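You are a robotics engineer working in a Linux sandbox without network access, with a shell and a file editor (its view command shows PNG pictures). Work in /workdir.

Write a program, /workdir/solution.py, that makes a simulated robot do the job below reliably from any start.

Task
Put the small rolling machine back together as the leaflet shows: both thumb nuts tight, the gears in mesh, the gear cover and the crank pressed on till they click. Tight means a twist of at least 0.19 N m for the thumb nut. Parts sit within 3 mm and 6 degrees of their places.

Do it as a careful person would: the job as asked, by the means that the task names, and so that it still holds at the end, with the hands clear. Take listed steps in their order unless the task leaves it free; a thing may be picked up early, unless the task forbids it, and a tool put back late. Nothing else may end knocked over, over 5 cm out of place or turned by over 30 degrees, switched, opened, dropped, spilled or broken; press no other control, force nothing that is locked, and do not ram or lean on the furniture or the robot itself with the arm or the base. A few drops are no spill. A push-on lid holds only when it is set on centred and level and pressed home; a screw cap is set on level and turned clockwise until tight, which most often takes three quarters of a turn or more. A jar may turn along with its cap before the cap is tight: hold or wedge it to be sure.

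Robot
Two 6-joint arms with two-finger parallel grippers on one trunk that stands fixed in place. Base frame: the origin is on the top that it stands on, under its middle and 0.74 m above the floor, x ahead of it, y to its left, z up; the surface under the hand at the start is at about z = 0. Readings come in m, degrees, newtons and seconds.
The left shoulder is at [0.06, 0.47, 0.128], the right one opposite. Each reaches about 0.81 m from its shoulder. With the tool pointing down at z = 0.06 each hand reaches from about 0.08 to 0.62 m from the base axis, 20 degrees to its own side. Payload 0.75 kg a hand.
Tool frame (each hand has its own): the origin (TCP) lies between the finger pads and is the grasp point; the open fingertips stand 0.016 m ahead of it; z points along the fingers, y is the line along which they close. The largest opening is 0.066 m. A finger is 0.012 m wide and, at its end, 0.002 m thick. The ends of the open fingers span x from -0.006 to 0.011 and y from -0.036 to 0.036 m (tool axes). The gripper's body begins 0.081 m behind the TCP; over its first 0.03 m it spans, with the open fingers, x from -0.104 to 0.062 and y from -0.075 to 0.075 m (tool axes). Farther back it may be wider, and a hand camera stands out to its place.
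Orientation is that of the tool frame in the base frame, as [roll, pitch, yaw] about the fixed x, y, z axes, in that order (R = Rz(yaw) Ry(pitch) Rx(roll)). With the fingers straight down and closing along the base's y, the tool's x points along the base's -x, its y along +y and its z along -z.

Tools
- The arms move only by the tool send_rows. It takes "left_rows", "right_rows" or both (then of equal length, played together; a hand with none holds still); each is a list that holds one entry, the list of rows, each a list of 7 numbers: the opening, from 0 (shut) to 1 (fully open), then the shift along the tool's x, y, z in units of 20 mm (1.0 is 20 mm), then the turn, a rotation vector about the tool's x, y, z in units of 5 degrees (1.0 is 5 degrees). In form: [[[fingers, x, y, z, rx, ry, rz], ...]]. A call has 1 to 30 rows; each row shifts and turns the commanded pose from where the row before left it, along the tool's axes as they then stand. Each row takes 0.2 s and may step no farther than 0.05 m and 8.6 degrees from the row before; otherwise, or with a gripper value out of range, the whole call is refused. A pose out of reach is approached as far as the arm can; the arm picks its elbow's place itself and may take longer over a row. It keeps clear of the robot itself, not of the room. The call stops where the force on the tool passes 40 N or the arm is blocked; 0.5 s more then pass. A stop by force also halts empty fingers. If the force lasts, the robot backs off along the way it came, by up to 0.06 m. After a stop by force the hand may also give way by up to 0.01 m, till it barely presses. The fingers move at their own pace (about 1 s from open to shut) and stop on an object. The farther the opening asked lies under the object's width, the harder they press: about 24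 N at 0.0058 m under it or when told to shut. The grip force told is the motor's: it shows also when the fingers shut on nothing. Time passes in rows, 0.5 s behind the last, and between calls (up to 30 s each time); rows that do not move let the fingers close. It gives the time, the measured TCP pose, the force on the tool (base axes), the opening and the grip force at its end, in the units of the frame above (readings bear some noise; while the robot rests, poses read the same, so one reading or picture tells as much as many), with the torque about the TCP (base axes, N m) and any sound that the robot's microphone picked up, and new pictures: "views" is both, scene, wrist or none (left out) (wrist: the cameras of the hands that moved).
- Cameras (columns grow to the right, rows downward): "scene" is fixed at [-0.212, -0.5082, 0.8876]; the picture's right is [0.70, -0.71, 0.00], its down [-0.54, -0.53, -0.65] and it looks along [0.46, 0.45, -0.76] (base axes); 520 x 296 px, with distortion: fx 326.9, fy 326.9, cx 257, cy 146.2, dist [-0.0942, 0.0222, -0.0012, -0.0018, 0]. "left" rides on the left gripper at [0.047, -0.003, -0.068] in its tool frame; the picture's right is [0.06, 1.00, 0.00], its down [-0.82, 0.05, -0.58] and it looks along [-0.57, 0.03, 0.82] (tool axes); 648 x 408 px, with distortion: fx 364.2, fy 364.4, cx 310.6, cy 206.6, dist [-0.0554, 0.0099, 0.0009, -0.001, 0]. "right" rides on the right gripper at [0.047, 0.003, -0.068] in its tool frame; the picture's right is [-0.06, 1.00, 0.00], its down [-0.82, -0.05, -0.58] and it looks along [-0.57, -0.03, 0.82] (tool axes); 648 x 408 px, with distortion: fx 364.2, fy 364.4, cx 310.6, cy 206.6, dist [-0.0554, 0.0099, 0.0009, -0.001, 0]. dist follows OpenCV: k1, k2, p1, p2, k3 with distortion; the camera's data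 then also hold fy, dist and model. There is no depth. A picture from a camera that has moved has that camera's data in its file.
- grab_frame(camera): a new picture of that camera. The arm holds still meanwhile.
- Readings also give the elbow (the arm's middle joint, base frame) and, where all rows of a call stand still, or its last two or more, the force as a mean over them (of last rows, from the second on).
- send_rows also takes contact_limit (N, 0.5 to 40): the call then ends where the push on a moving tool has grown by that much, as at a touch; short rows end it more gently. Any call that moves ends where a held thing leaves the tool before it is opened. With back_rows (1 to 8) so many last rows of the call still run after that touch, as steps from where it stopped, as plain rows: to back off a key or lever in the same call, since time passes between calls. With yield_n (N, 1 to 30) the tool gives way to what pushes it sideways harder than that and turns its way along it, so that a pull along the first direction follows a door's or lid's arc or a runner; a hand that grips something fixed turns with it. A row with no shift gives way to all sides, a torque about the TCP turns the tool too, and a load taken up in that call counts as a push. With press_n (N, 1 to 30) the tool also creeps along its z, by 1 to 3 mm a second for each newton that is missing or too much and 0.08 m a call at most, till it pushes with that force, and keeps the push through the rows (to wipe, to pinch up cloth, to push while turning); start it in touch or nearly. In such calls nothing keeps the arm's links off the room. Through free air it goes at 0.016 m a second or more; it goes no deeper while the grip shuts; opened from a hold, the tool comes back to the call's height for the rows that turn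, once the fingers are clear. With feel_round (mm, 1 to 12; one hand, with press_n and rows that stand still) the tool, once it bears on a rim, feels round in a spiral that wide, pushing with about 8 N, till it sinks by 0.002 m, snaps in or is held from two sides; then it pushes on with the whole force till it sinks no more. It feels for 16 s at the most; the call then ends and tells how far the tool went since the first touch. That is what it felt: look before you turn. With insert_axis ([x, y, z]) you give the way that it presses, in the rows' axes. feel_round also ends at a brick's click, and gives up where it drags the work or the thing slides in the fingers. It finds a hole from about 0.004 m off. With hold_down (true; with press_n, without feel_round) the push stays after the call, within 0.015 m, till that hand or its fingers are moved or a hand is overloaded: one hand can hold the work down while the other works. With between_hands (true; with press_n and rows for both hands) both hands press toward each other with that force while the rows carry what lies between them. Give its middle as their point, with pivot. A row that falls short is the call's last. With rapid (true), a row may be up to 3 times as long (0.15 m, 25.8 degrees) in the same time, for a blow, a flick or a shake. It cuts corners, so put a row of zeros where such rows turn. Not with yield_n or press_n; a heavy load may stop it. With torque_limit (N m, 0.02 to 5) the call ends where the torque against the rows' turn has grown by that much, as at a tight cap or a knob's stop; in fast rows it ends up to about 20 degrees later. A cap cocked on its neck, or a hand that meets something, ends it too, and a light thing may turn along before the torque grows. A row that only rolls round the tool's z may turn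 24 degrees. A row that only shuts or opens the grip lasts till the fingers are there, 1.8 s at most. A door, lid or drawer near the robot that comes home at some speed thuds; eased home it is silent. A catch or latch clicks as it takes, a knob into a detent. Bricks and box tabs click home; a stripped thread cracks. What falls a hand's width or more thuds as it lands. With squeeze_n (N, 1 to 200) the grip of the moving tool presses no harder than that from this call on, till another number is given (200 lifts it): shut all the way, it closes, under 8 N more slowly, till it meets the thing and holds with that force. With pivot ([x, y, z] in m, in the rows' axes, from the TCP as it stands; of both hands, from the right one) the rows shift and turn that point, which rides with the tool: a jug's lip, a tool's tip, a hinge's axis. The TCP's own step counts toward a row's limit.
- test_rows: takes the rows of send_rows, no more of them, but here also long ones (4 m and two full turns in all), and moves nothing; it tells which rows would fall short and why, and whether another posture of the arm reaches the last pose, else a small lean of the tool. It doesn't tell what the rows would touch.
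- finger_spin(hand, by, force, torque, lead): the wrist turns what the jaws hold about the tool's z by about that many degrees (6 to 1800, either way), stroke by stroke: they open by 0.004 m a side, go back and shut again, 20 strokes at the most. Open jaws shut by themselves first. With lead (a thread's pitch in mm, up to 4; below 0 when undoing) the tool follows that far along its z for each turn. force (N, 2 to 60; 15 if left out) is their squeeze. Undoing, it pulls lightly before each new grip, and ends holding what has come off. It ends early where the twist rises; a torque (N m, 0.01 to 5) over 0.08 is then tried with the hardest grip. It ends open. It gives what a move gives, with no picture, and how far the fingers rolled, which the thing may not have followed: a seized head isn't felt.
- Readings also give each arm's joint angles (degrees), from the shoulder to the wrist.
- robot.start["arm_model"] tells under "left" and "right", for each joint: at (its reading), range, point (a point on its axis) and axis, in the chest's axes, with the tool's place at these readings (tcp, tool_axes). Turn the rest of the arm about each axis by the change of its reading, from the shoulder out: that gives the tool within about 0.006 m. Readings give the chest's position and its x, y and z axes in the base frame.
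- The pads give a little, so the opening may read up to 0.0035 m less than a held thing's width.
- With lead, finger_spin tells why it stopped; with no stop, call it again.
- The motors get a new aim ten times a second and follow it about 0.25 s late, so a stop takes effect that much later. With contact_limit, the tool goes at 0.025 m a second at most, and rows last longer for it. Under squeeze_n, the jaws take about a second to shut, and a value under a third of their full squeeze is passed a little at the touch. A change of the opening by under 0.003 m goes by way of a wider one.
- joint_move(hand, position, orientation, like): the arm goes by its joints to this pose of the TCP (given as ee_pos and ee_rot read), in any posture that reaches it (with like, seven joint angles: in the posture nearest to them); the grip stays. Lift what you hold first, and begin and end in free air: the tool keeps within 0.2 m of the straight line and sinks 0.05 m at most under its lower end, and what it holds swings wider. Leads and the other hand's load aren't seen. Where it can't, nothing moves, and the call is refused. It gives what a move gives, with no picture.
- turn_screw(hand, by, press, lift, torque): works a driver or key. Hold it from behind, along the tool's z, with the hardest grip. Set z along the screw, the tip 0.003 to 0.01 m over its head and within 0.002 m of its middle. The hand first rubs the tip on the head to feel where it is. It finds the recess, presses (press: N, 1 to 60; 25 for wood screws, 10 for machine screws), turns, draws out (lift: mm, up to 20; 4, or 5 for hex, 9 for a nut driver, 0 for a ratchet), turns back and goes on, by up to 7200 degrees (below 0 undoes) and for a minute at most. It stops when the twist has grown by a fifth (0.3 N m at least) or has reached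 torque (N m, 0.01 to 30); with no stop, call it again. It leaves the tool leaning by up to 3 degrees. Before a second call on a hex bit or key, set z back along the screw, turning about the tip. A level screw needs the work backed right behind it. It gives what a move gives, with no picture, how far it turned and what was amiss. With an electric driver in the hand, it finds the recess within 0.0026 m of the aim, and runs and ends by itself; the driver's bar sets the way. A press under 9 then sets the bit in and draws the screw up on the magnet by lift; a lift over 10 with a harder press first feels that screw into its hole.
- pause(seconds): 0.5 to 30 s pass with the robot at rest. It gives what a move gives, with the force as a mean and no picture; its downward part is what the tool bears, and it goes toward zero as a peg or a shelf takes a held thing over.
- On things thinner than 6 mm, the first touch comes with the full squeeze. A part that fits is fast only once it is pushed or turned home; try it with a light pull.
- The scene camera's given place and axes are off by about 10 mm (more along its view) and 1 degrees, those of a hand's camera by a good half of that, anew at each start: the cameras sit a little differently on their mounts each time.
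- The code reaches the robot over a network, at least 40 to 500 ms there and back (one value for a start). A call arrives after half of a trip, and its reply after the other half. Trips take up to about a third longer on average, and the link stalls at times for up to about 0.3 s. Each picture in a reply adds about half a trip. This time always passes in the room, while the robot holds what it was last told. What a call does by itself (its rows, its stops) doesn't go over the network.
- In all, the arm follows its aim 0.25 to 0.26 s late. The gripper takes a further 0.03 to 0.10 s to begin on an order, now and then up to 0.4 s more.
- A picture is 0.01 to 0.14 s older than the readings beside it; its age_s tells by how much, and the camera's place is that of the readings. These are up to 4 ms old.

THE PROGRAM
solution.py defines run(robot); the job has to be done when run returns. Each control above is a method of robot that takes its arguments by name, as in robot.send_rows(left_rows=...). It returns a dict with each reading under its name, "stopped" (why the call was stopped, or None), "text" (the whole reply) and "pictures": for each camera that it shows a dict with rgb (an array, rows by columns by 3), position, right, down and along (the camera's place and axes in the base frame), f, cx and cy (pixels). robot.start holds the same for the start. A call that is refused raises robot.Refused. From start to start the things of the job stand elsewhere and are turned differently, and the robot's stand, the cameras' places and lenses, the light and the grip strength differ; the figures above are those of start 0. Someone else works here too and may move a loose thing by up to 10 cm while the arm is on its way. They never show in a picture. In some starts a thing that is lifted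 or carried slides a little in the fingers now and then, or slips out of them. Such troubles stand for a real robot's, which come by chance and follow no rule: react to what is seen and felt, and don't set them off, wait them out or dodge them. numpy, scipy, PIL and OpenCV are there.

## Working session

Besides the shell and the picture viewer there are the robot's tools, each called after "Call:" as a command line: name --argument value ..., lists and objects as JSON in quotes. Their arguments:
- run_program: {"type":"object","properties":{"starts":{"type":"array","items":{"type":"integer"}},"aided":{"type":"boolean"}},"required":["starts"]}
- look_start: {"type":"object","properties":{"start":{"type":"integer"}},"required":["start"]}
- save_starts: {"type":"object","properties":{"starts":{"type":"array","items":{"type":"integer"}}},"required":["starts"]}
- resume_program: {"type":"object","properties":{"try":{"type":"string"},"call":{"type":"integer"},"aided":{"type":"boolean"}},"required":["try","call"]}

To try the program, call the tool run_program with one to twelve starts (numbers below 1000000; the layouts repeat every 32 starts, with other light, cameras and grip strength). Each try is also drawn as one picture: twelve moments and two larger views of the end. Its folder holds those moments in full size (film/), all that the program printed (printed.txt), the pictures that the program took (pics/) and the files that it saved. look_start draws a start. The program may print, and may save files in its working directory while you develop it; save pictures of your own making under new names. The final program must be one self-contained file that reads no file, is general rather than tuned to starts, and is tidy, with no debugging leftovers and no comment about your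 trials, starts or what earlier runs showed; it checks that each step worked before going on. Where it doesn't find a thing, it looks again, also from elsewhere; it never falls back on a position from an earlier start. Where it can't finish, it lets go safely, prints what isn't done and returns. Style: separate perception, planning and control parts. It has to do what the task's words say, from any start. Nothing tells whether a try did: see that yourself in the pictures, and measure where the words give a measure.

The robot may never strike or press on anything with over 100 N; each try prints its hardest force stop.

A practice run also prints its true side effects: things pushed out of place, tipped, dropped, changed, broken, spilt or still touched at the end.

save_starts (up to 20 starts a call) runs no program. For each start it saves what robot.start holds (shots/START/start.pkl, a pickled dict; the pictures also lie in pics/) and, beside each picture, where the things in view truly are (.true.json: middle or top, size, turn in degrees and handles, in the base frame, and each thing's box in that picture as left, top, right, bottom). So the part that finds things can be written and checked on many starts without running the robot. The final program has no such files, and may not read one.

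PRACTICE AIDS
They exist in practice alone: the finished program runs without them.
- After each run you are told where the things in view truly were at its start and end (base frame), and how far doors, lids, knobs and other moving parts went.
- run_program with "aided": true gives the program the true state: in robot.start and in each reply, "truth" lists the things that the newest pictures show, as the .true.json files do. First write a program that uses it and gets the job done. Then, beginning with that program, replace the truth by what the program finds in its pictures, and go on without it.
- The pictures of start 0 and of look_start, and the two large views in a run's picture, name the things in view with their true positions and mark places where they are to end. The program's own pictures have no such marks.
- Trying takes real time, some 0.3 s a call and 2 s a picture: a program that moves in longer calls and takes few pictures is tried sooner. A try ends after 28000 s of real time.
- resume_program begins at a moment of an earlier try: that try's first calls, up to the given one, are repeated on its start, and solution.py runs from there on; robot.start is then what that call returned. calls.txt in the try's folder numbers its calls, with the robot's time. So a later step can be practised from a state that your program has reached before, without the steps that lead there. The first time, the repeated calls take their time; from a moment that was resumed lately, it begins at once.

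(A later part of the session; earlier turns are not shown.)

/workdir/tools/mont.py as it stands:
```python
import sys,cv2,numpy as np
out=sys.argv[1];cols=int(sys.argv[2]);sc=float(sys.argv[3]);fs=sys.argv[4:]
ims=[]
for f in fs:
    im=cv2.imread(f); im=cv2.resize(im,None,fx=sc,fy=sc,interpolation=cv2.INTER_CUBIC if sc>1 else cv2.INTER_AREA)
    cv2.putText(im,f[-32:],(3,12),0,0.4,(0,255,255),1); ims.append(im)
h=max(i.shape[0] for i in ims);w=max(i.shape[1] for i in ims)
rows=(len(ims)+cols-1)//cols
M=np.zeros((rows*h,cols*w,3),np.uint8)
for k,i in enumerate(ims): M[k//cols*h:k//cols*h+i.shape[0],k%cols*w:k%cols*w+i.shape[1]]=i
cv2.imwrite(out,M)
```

View /workdir/v/lay0.png

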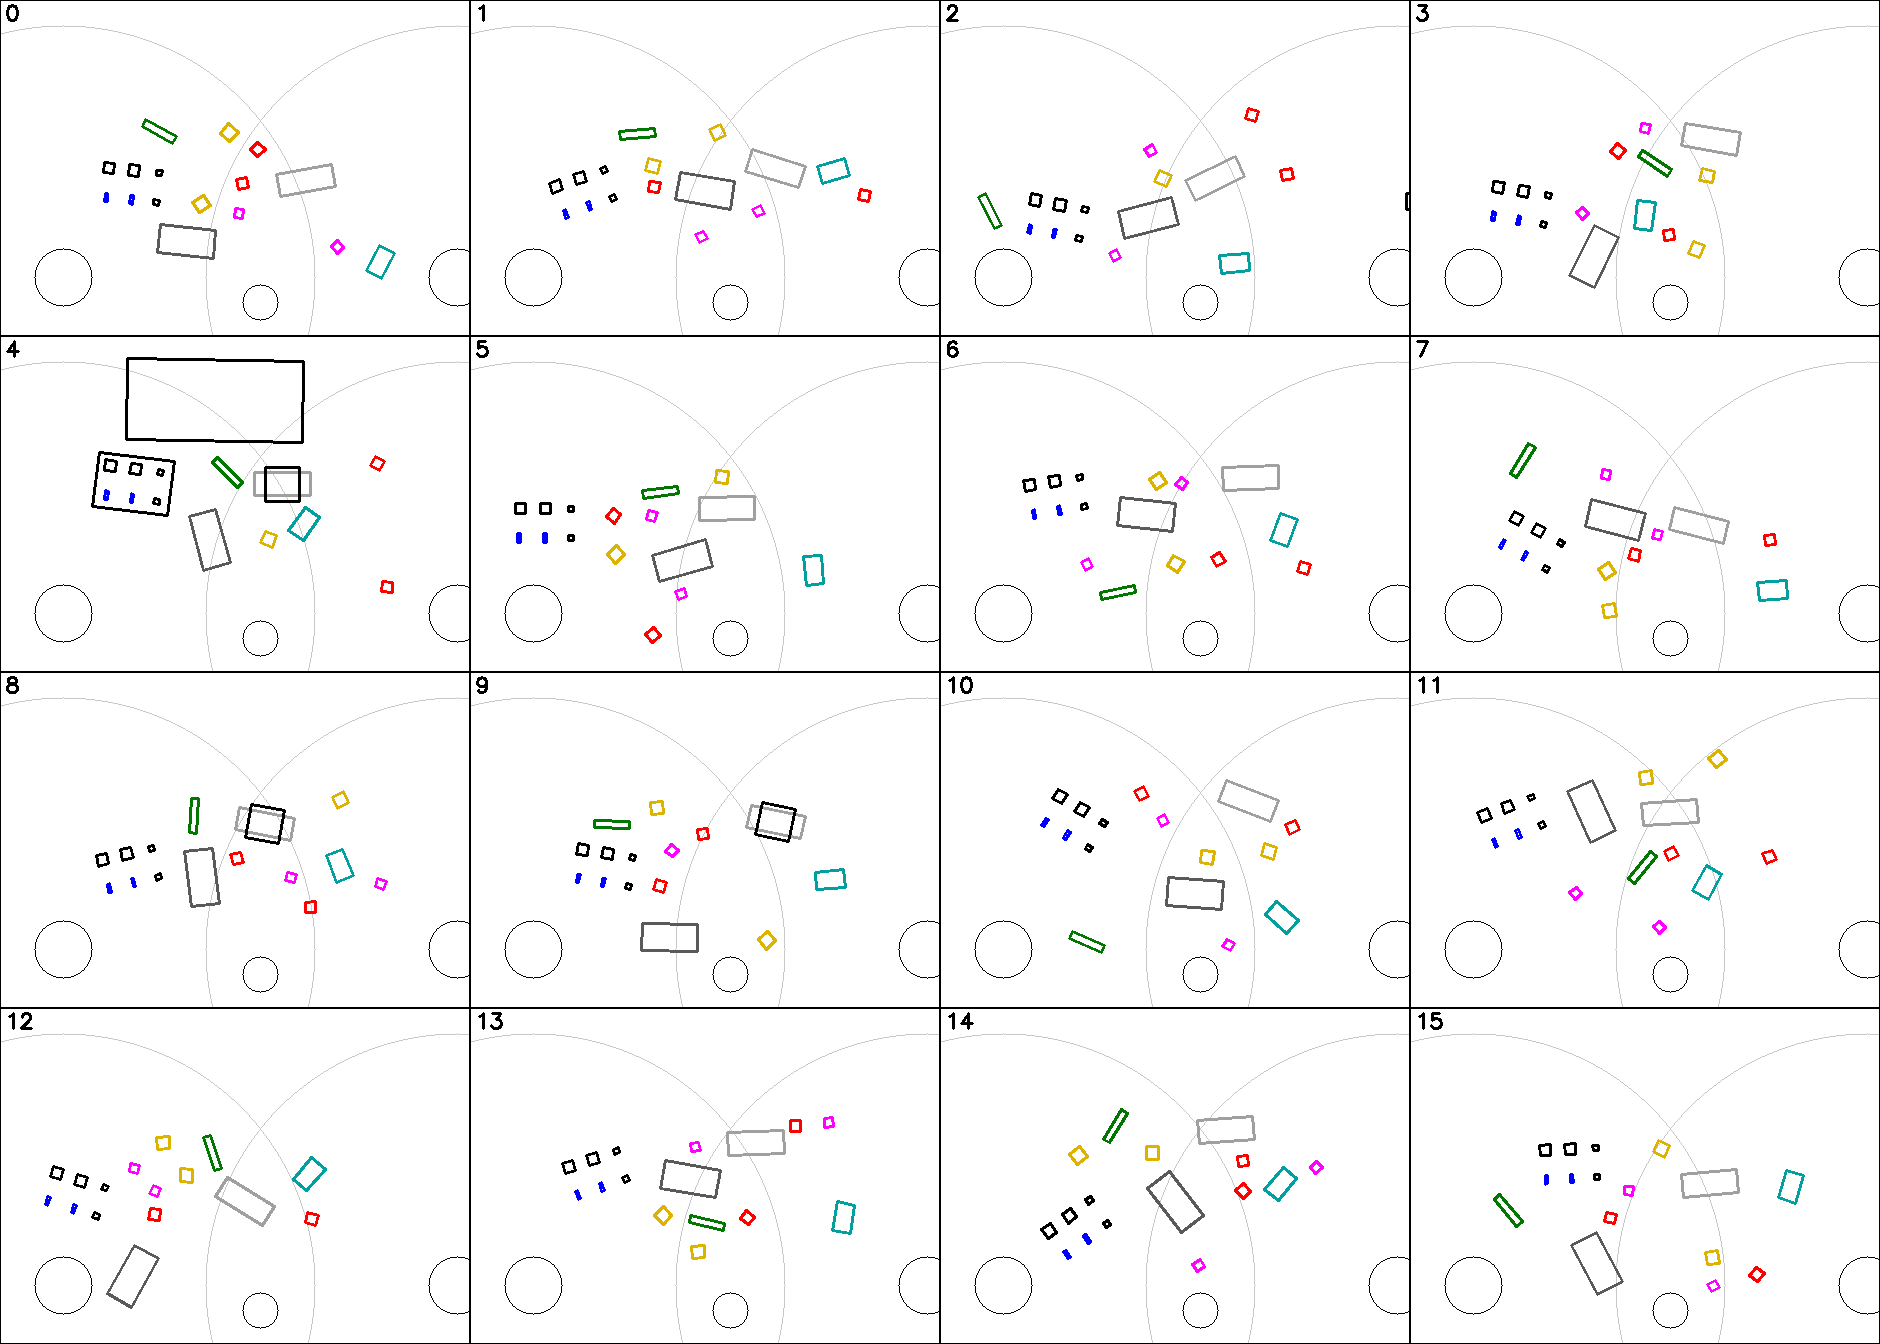

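View /workdir/v/lay1.png

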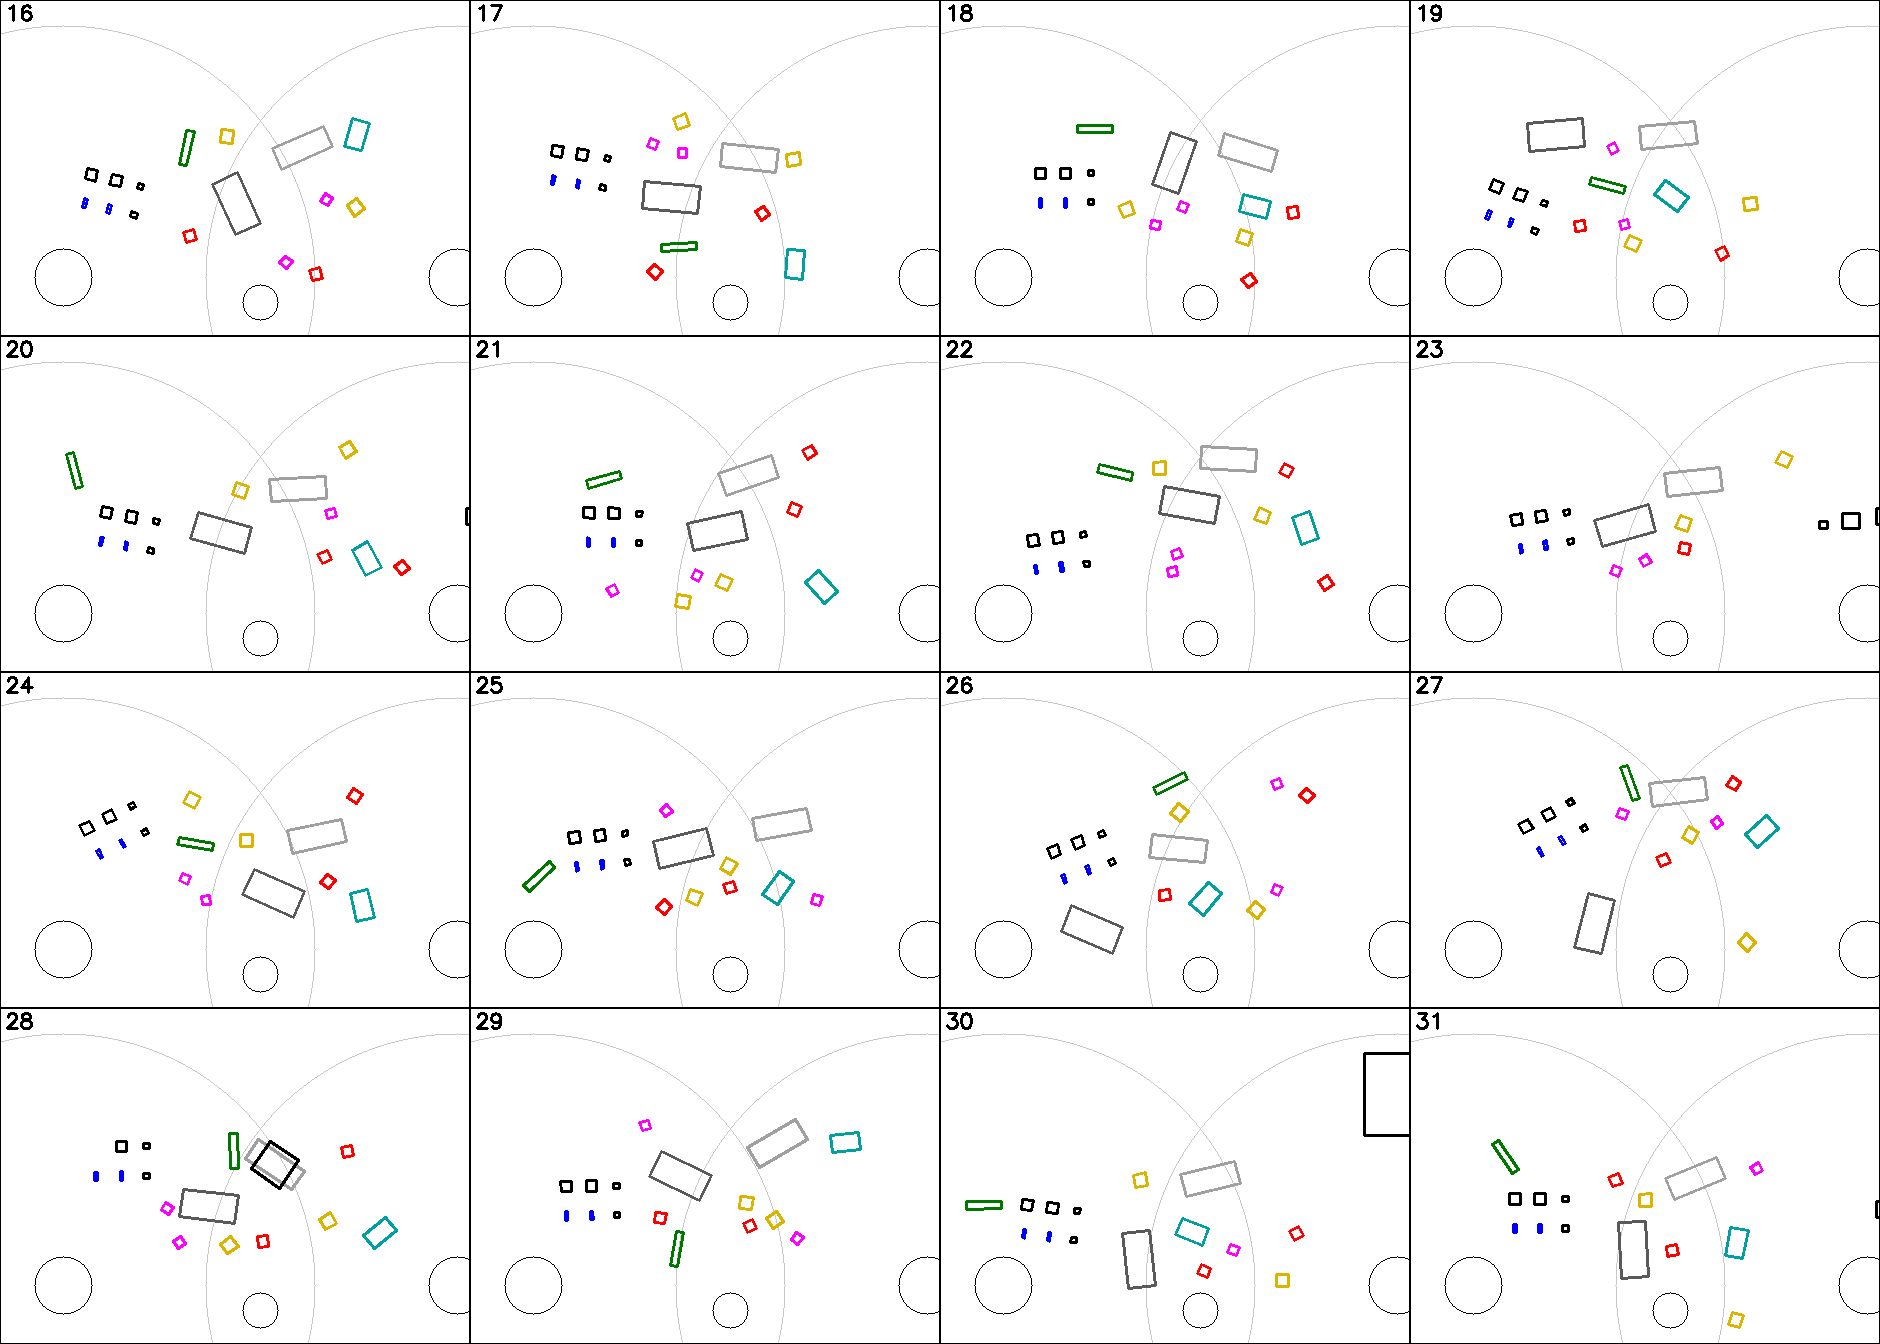

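```bash
cd /workdir; cat > tools/xlib.py <<'E'
import numpy as np, pickle, time, json
from scipy.spatial.transform import Rotation as Rot
np.set_printoptions(precision=4,suppress=True,linewidth=200)
def rpy(a): return Rot.from_euler('xyz',a,degrees=True).as_matrix()
def rv(v): return Rot.from_rotvec(v).as_matrix()
def Rz(d): return rv([0,0,np.radians(d)])
def Ry(d): return rv([0,np.radians(d),0])
def Rx(d): return rv([np.radians(d),0,0])
DOWN=np.diag([-1.,1,-1])
LOG=[]
class Arm:
    def __init__(s,robot,side):
        s.r=robot;s.side=side;s.last=robot.start
        s.p,s.R=s.meas();s.g=1.0
    def meas(s): return np.array(s.last[s.side+'_ee_pos']),rpy(s.last[s.side+'_ee_rot'])
    def go(s,p=None,R=None,g=None,step=0.03,ang=7,hold=1,**kw):
        p=s.p if p is None else np.array(p,float);R=s.R if R is None else R;g=s.g if g is None else g
        w=Rot.from_matrix(s.R.T@R).as_rotvec()
        n=max(1,int(np.ceil(max(np.linalg.norm(p-s.p)/step,np.degrees(np.linalg.norm(w))/ang))))
        rows=[];Rc=s.R
        for i in range(n):
            rows.append([g,*(Rc.T@(p-s.p)/n/0.02),*(np.degrees(w)/n/5)]);Rc=Rc@rv(w/n)
        rows+=[[g,0,0,0,0,0,0]]*hold
        rows=[[float(x) for x in r] for r in rows]
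        while rows:
            k=dict(kw)
            if len(rows)>30:k.pop('views',None)
            s.last=s.r.send_rows(**{s.side+'_rows':[rows[:30]]},**k);rows=rows[30:]
            if s.last['stopped']: print('STOP',s.last['stopped']);break
        s.p,s.R,s.g=p,R,g
        mp,mR=s.meas()
        print(s.side,'t',s.last['clock'],'cmd',p,'err mm',(mp-p)*1e3,'deg',np.degrees(Rot.from_matrix(mR@R.T).as_rotvec()),'F',s.last[s.side+'_contact_force'],'q',s.last[s.side+'_joint angles'],'wall %.1f'%(time.time()-T0))
        if kw.get('views'): LOG.append(dict(s.last,cmd=(p,R),side=s.side))
        return s.last
    def look(s,target,campos,up,**kw):
        """camera at campos looks at target; tool x as near to up as may be"""
        a=np.array(target,float)-campos;a/=np.linalg.norm(a)
        u=np.array(up,float);u-=a*(u@a);u/=np.linalg.norm(u)
        at=np.array([-0.57,0,0.82]);at/=np.linalg.norm(at);ut=np.array([at[2],0,-at[0]])
        R=np.c_[a,u,np.cross(a,u)]@np.c_[at,ut,np.cross(at,ut)].T
        return s.go(np.array(campos)-R@[0.047,0,-0.068],R,views='wrist',**kw)
T0=time.time()
def dump(n='log.pkl'): pickle.dump(LOG,open(n,'wb'))
E
cat tools/xlib.py > solution.py; cat >> solution.py <<'E'
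def run(robot):
    print([a for a in dir(robot) if not a.startswith('_')])
    L=Arm(robot,'left');R=Arm(robot,'right')
    L.go([0.33,0.3,0.3],DOWN)
    print(L.last['text'])
    for c,t in (([0.33,0.2,0.33],[0.52,0.15,0.14]),([0.39,0.27,0.32],[0.56,0.26,0.19]),([0.39,0.17,0.32],[0.56,0.15,0.19]),([0.39,0.08,0.32],[0.56,0.04,0.19]),([0.35,0.08,0.24],[0.5,0.04,0.10]),([0.35,0.15,0.24],[0.5,0.15,0.10])):
        L.look(t,np.array(c),[0,0,-1])
    print(L.last['text'])
    L.go([0.3,0.2,0.3],DOWN)
    L.look([0.145,0.175,0.02],np.array([0.13,0.19,0.31]),[-1,0.3,0])
    L.look([0.145,0.175,0.02],np.array([0.10,0.25,0.27]),[-1,0.3,0])
    L.look([0.28,0.3,0.05],np.array([0.25,0.3,0.33]),[-1,0,0])
    L.look([0.28,0.3,0.08],np.array([0.16,0.3,0.29]),[-1,0,0])
    R.go([0.3,-0.3,0.2],DOWN)
    R.look([0.29,-0.109,0.015],np.array([0.27,-0.12,0.17]),[-1,0,0])
    R.look([0.1,-0.286,0.015],np.array([0.12,-0.26,0.15]),[-1,-1,0])
    r=robot.grab_frame(camera='scene');print(r['text'],r.keys())
    dump()
E
```

```text
(no output)
```

Call:
run_program --starts '[0]' --aided true

```text
start 0: the program ran to its end; ended at 30 s after 16 calls; force stops 0; side effects: none; picture: runs/004_start0/film.png
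truly, at the start (base frame, m): end housing middle [0.145, 0.175, 0.078], turned 84.0 degrees; long roller middle [0.32, 0.36, 0.093], turned -96.0 degrees; short roller middle [0.314, 0.301, 0.085], turned -96.0 degrees; side plate middle [0.29, -0.109, 0.015], turned -80.0 degrees; blue wiper middle [0.25, 0.367, 0.066], turned -96.0 degrees; spacer tube middle [0.308, 0.241, 0.075], turned -96.0 degrees; nylon bush middle [0.212, 0.051, 0.007], turned -7.0 degrees; brass gear middle [0.234, 0.14, 0.005], turned -57.0 degrees; blue wiper middle [0.244, 0.307, 0.066], turned -96.0 degrees; spacer tube middle [0.238, 0.248, 0.075], turned -96.0 degrees; nylon bush middle [0.132, -0.183, 0.007], turned 45.0 degrees; brass gear middle [0.404, 0.074, 0.005], turned 48.0 degrees; thumb nut middle [0.283, 0.043, 0.009], turned -78.0 degrees; thumb nut middle [0.364, 0.006, 0.009], turned -44.0 degrees; gear cover middle [0.096, -0.286, 0.013], turned -27.0 degrees; crank middle [0.407, 0.241, 0.018], turned -120.0 degrees
truly, at the end (base frame, m): end housing middle [0.145, 0.175, 0.078], turned 84.0 degrees; long roller middle [0.32, 0.36, 0.093], turned -96.0 degrees; short roller middle [0.314, 0.301, 0.085], turned -96.0 degrees; side plate middle [0.29, -0.109, 0.015], turned -80.0 degrees; blue wiper middle [0.25, 0.367, 0.066], turned -96.0 degrees; spacer tube middle [0.308, 0.241, 0.075], turned -96.0 degrees; nylon bush middle [0.212, 0.051, 0.007], turned -7.0 degrees; brass gear middle [0.234, 0.14, 0.005], turned -57.0 degrees; blue wiper middle [0.244, 0.307, 0.066], turned -96.0 degrees; spacer tube middle [0.238, 0.248, 0.075], turned -96.0 degrees; nylon bush middle [0.132, -0.183, 0.007], turned 45.0 degrees; brass gear middle [0.404, 0.074, 0.005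], turned 48.0 degrees; thumb nut middle [0.283, 0.043, 0.009], turned -78.0 degrees; thumb nut middle [0.364, 0.006, 0.009], turned -44.0 degrees; gear cover middle [0.096, -0.286, 0.013], turned -27.0 degrees; crank middle [0.407, 0.241, 0.018], turned -120.0 degrees
5   0.1834] err mm [-1.4799  7.1    -9.2374] deg [1.076  0.3709 0.2284] F [3.1, -2.6, -0.2] q [45.8, 16.7, 0.0, 78.8, -9.5, 77.2, 47.4] wall 10.5
clock: 12.1
left_ee_pos: [0.4088, 0.1571, 0.1742]
left_ee_rot: [178.9, 11.8, 180.0]
left_contact_force: [3.1, -2.6, -0.2]
left_wrist_torque: [0.02, 0.02, -0.04]
left_opening: 0.0659
left_grasp_force: 0.0
left_joint angles: [45.8, 16.7, 0.0, 78.8, -9.5, 77.2, 47.4]
left_elbow: [0.1601, 0.3668, 0.3981]
right_ee_pos: [0.3948, -0.4703, 0.2024]
right_ee_rot: [179.9, -1.2, -179.9]
right_contact_force: [0.2, 0.0, -0.3]
right_wrist_torque: [-0.03, -0.03, -0.02]
right_opening: 0.0659
right_grasp_force: 0.1
right_joint angles: [-0.1, -3.7, 0.0, 99.2, 0.1, 85.7, -0.3]
right_elbow: [0.0998, -0.4699, 0.4309]
left joints allow a turn about the tool's z of: [220.0, -120.0]
chest position: [-0.0001, 0.0001, 0.1278]
chest axes: [[1.0, 0.0, 0.0], [0.0, 1.0, 0.0], [0.0, 0.0, 1.0]]
left t 14.2 cmd [0.3 0.2 0.3] err mm [ 1.7  7.  -9.8] deg [1.2968 0.6068 0.5932] F [-0.4, 0.6, -1.5] q [47.6, 1.8, 0.0, 75.9, -0.4, 103.7, 48.1] wall 12.1
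left t 16.5 cmd [0.1341 0.1858 0.2275] err mm [ 1.5465  6.6015 -2.7445] deg [ 0.7172 -0.9499  1.4254] F [0.6, 0.1, 0.8] q [60.0, -1.9, 0.0, 98.2, 22.3, 104.6, 46.0] wall 14.0
left t 18.0 cmd [0.1138 0.2266 0.1919] err mm [-0.4362  4.4577 -2.6233] deg [ 0.9384 -0.7933  0.4251] F [0.3, -1.6, 0.7] q [59.3, -18.2, 0.0, 119.6, 22.4, 86.4, 37.8] wall 15.4
left t 20.2 cmd [0.2586 0.3    0.2478] err mm [-3.2872  6.4    -1.0853] deg [ 0.4406 -0.1847  0.7607] F [-1.7, 1.7, -1.4] q [29.4, -4.9, 0.0, 96.8, 14.7, 112.9, 33.0] wall 17.9
STOP stopped in row 5 (left hand): the arm was blocked (upper arm on something outside); the commanded pose is now the measured one
left t 22.1 cmd [0.2008 0.3    0.2181] err mm [ 3.4796  8.7    -1.8203] deg [0.6748 1.5505 1.5288] F [-0.2, 0.7, -1.2] q [44.3, -23.7, 0.0, 116.0, 4.2, 92.9, 45.8] wall 20.1
right t 24.4 cmd [ 0.3 -0.3  0.2] err mm [ 0.2 -2.1 -2.8] deg [-0.4    -0.0007  0.2   ] F [0.2, -1.0, -0.2] q [35.2, -11.9, 0.0, 109.0, -0.3, 83.2, 35.0] wall 21.7
right t 26.9 cmd [ 0.2803 -0.1142  0.0882] err mm [ 2.0663 -5.1057 -2.8923] deg [-0.763  -0.4207 -0.0087] F [-2.0, -2.4, 0.0] q [47.4, 25.6, 0.0, 85.9, 21.8, 85.8, 41.6] wall 24.4
right t 29.4 cmd [ 0.1079 -0.2756  0.0697] err mm [ 4.8525 -0.1798 -3.8271] deg [-1.1081 -0.7466 -0.3872] F [1.1, 2.6, -0.7] q [63.1, 13.1, 0.0, 121.0, 11.8, 93.4, 15.3] wall 26.8
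taken dict_keys(['stopped', 'text', 'taken', 'truth', 'pictures'])
```

```bash
cd /workdir/runs/004_start0; ls . pics film; head -c 3500 printed.txt; cat calls.txt | cut -c1-200
```

```text
.:
calls.txt
film
film.png
log.pkl
pics
printed.txt
solution.py

film:
00_0s.png
01_5s.png
02_5s.png
03_11s.png
04_16s.png
05_16s.png
06_22s.png
07_22s.png
08_29s.png
09_30s.png
10_30s.png
11_30s.png

pics:
000_left.json
000_left.png
000_right.json
000_right.png
000_scene.json
000_scene.png
002_left.json
002_left.png
003_left.json
003_left.png
005_left.json
005_left.png
006_left.json
006_left.png
007_left.json
007_left.png
009_left.json
009_left.png
011_left.json
011_left.png
013_left.json
013_left.png
014_left.json
014_left.png
015_left.json
015_left.png
018_right.json
018_right.png
019_right.json
019_right.png
021_scene.json
021_scene.png
['Refused', 'start']
left t 1.8 cmd [0.33 0.3  0.3 ] err mm [-0.9  1.7 -3.2] deg [ 0.3    -0.0005 -0.2   ] F [-2.1, 2.1, -2.1] q [32.2, -6.6, 0.0, 84.3, -0.2, 102.4, 31.9] wall 1.0
clock: 1.8
left_ee_pos: [0.3291, 0.3017, 0.2968]
left_ee_rot: [179.7, 0.0, 179.8]
left_contact_force: [-2.1, 2.1, -2.1]
left_wrist_torque: [-0.04, -0.03, -0.05]
left_opening: 0.0659
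left_grasp_force: 0.0
left_joint angles: [32.2, -6.6, 0.0, 84.3, -0.2, 102.4, 31.9]
left_elbow: [0.081, 0.4572, 0.433]
right_ee_pos: [0.3946, -0.4704, 0.2022]
right_ee_rot: [179.9, -1.2, -179.9]
right_contact_force: [-0.4, -0.7, -0.3]
right_wrist_torque: [0.0, -0.02, 0.0]
right_opening: 0.0659
right_grasp_force: 0.0
right_joint angles: [-0.1, -3.7, 0.0, 99.3, 0.0, 85.6, -0.3]
right_elbow: [0.0998, -0.4699, 0.4309]
left joints allow a turn about the tool's z of: [200.0, -140.0]
chest position: [-0.0001, 0.0001, 0.1278]
chest axes: [[1.0, 0.0, 0.0], [0.0, 1.0, 0.0], [0.0, 0.0, 1.0]]
left t 3.7 cmd [0.3873 0.1849 0.2724] err mm [ 0.4839  3.4832 -1.9774] deg [0.8294 0.4623 0.675 ] F [-2.6, 3.0, -1.1] q [43.3, 9.0, 0.0, 71.2, -5.7, 91.0, 28.6] wall 2.5
left t 5.4 cmd [0.4555 0.2661 0.2697] err mm [ 0.5421 -5.6495 -4.9668] deg [ 0.712   0.6958 -0.1234] F [2.6, -2.6, 0.3] q [31.7, 7.6, 0.0, 75.1, -8.6, 82.5, 28.1] wall 4.2
left t 7.2 cmd [0.4552 0.1623 0.2698] err mm [-0.2457  1.076  -3.0296] deg [ 0.6708  0.0004 -0.0745] F [-3.9, 2.1, -1.9] q [42.1, 19.7, 0.0, 57.5, -10.7, 88.5, 34.1] wall 5.9
left t 8.7 cmd [0.4544 0.0648 0.2705] err mm [-0.2172  9.957  -3.2652] deg [0.5364 0.2197 1.0981] F [-1.8, 2.4, -0.4] q [49.1, 44.0, 0.0, 14.9, -11.6, 106.4, 32.1] wall 7.2
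left t 10.5 cmd [0.4092 0.0642 0.1845] err mm [  2.5289  10.579  -12.877 ] deg [1.486  0.2818 0.6422] F [4.1, -3.3, 1.7] q [51.6, 28.8, 0.0, 60.4, -8.7, 81.8, 37.6] wall 8.8
left t 12.1 cmd [0.4103 0.15   0.1834] err mm [-1.4799  7.1    -9.2374] deg [1.076  0.3709 0.2284] F [3.1, -2.6, -0.2] q [45.8, 16.7, 0.0, 78.8, -9.5, 77.2, 47.4] wall 10.5
clock: 12.1
left_ee_pos: [0.4088, 0.1571, 0.1742]
left_ee_rot: [178.9, 11.8, 180.0]
left_contact_force: [3.1, -2.6, -0.2]
left_wrist_torque: [0.02, 0.02, -0.04]
left_opening: 0.0659
left_grasp_force: 0.0
left_joint angles: [45.8, 16.7, 0.0, 78.8, -9.5, 77.2, 47.4]
left_elbow: [0.1601, 0.3668, 0.3981]
right_ee_pos: [0.3948, -0.4703, 0.2024]
right_ee_rot: [179.9, -1.2, -179.9]
right_contact_force: [0.2, 0.0, -0.3]
right_wrist_torque: [-0.03, -0.03, -0.02]
right_opening: 0.0659
right_grasp_force: 0.1
right_joint angles: [-0.1, -3.7, 0.0, 99.2, 0.1, 85.7, -0.3]
right_elbow: [0.0998, -0.4699, 0.4309]
left joints allow a turn about the tool's z of: [220.0, -120.0]
chest position: [-0.0001, 0.0001, 0.1278]
chest axes: [[1.0, 0.0, 0.0], [0.0, 1.0, 0.0], [0.0, 0.0, 1.0]]
left t 14.2 cmd [0.3 0.2 0.3] err mm [ 1.7  7.  -9.8] deg [1.2968 0.6068 0.5932] F [-0.4, 0.6, -1.5] q [47.6, 1.8, 0.0, 75.9, -0.4, 103.7, 48.1] wall 12.1
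left t 16.5 cmd [0.1341 0.1858 0.2275] err mm [ 1.5465  6.6015 -2.7445] deg [ 0.7172 -0.9499  1.4254] F [0.6, 0.1, 0.8] q [60.0, -1.9, 0.0, 98.2, 22.3, 104.6, 46.0] wall 14.0
left t 18.0 cmd [0.1138 0.2266 0.1919] err mm [-0.4362  4.4577 -2.6233] deg [ 0.9384 -0.7933  0.4251] F [0.3, -1.6, 0.7] q [59.3, -18.2, 0.0, 119.6, 22.4, 86.4, 37.8] wall 15.4
left t 20.2 cmd [0.2586 0.3    0.2478] err mm [-3.2872  6.4    -1.0853] deg [ 0.4406 -0.1847  0.7607] F [-1.7, 1.7, -1.4] q [29.4, -4.9, 0.0, 96.8, 14.7, 112.9, 33.0] wall 17.9
STOP stopped in row 5 (left hand): the arm was blocked 1 1.8 s send_rows
2 3.7 s send_rows
3 5.4 s send_rows
4 7.2 s send_rows
5 8.7 s send_rows
6 10.5 s send_rows
7 12.1 s send_rows
8 14.2 s send_rows
9 16.5 s send_rows
10 18.0 s send_rows
11 20.2 s send_rows
12 22.1 s send_rows
13 24.4 s send_rows
14 26.9 s send_rows
15 29.4 s send_rows
16 29.7 s grab_frame
```

View /workdir/runs/004_start0/film.png

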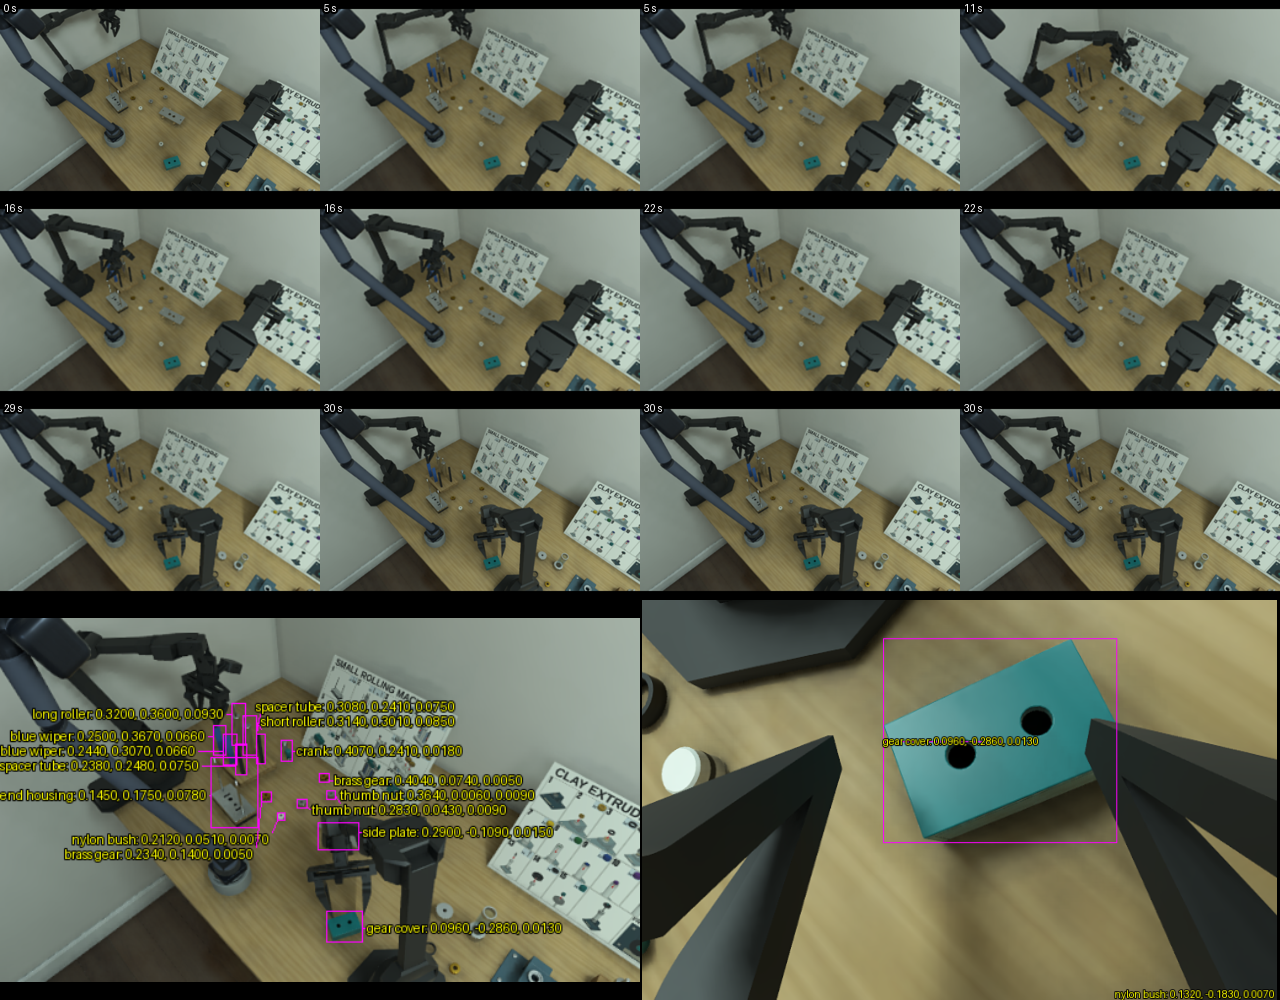

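```bash
cd /workdir; python3 - <<'E'
import cv2,numpy as np
ims=[cv2.resize(cv2.imread(f'runs/004_start0/pics/{n}_left.png')[::-1,::-1],None,fx=1.5,fy=1.5,interpolation=cv2.INTER_CUBIC) for n in('002','003','005','006','007','009')]
cv2.imwrite('v/a.png',np.vstack([np.hstack(ims[i:i+2]) for i in(0,2,4)]))
E
python3 tools/mont.py v/b.png 2 1.5 runs/004_start0/pics/01[1345]_left.png runs/004_start0/pics/01[89]_right.png
```

```text
(no output)
```

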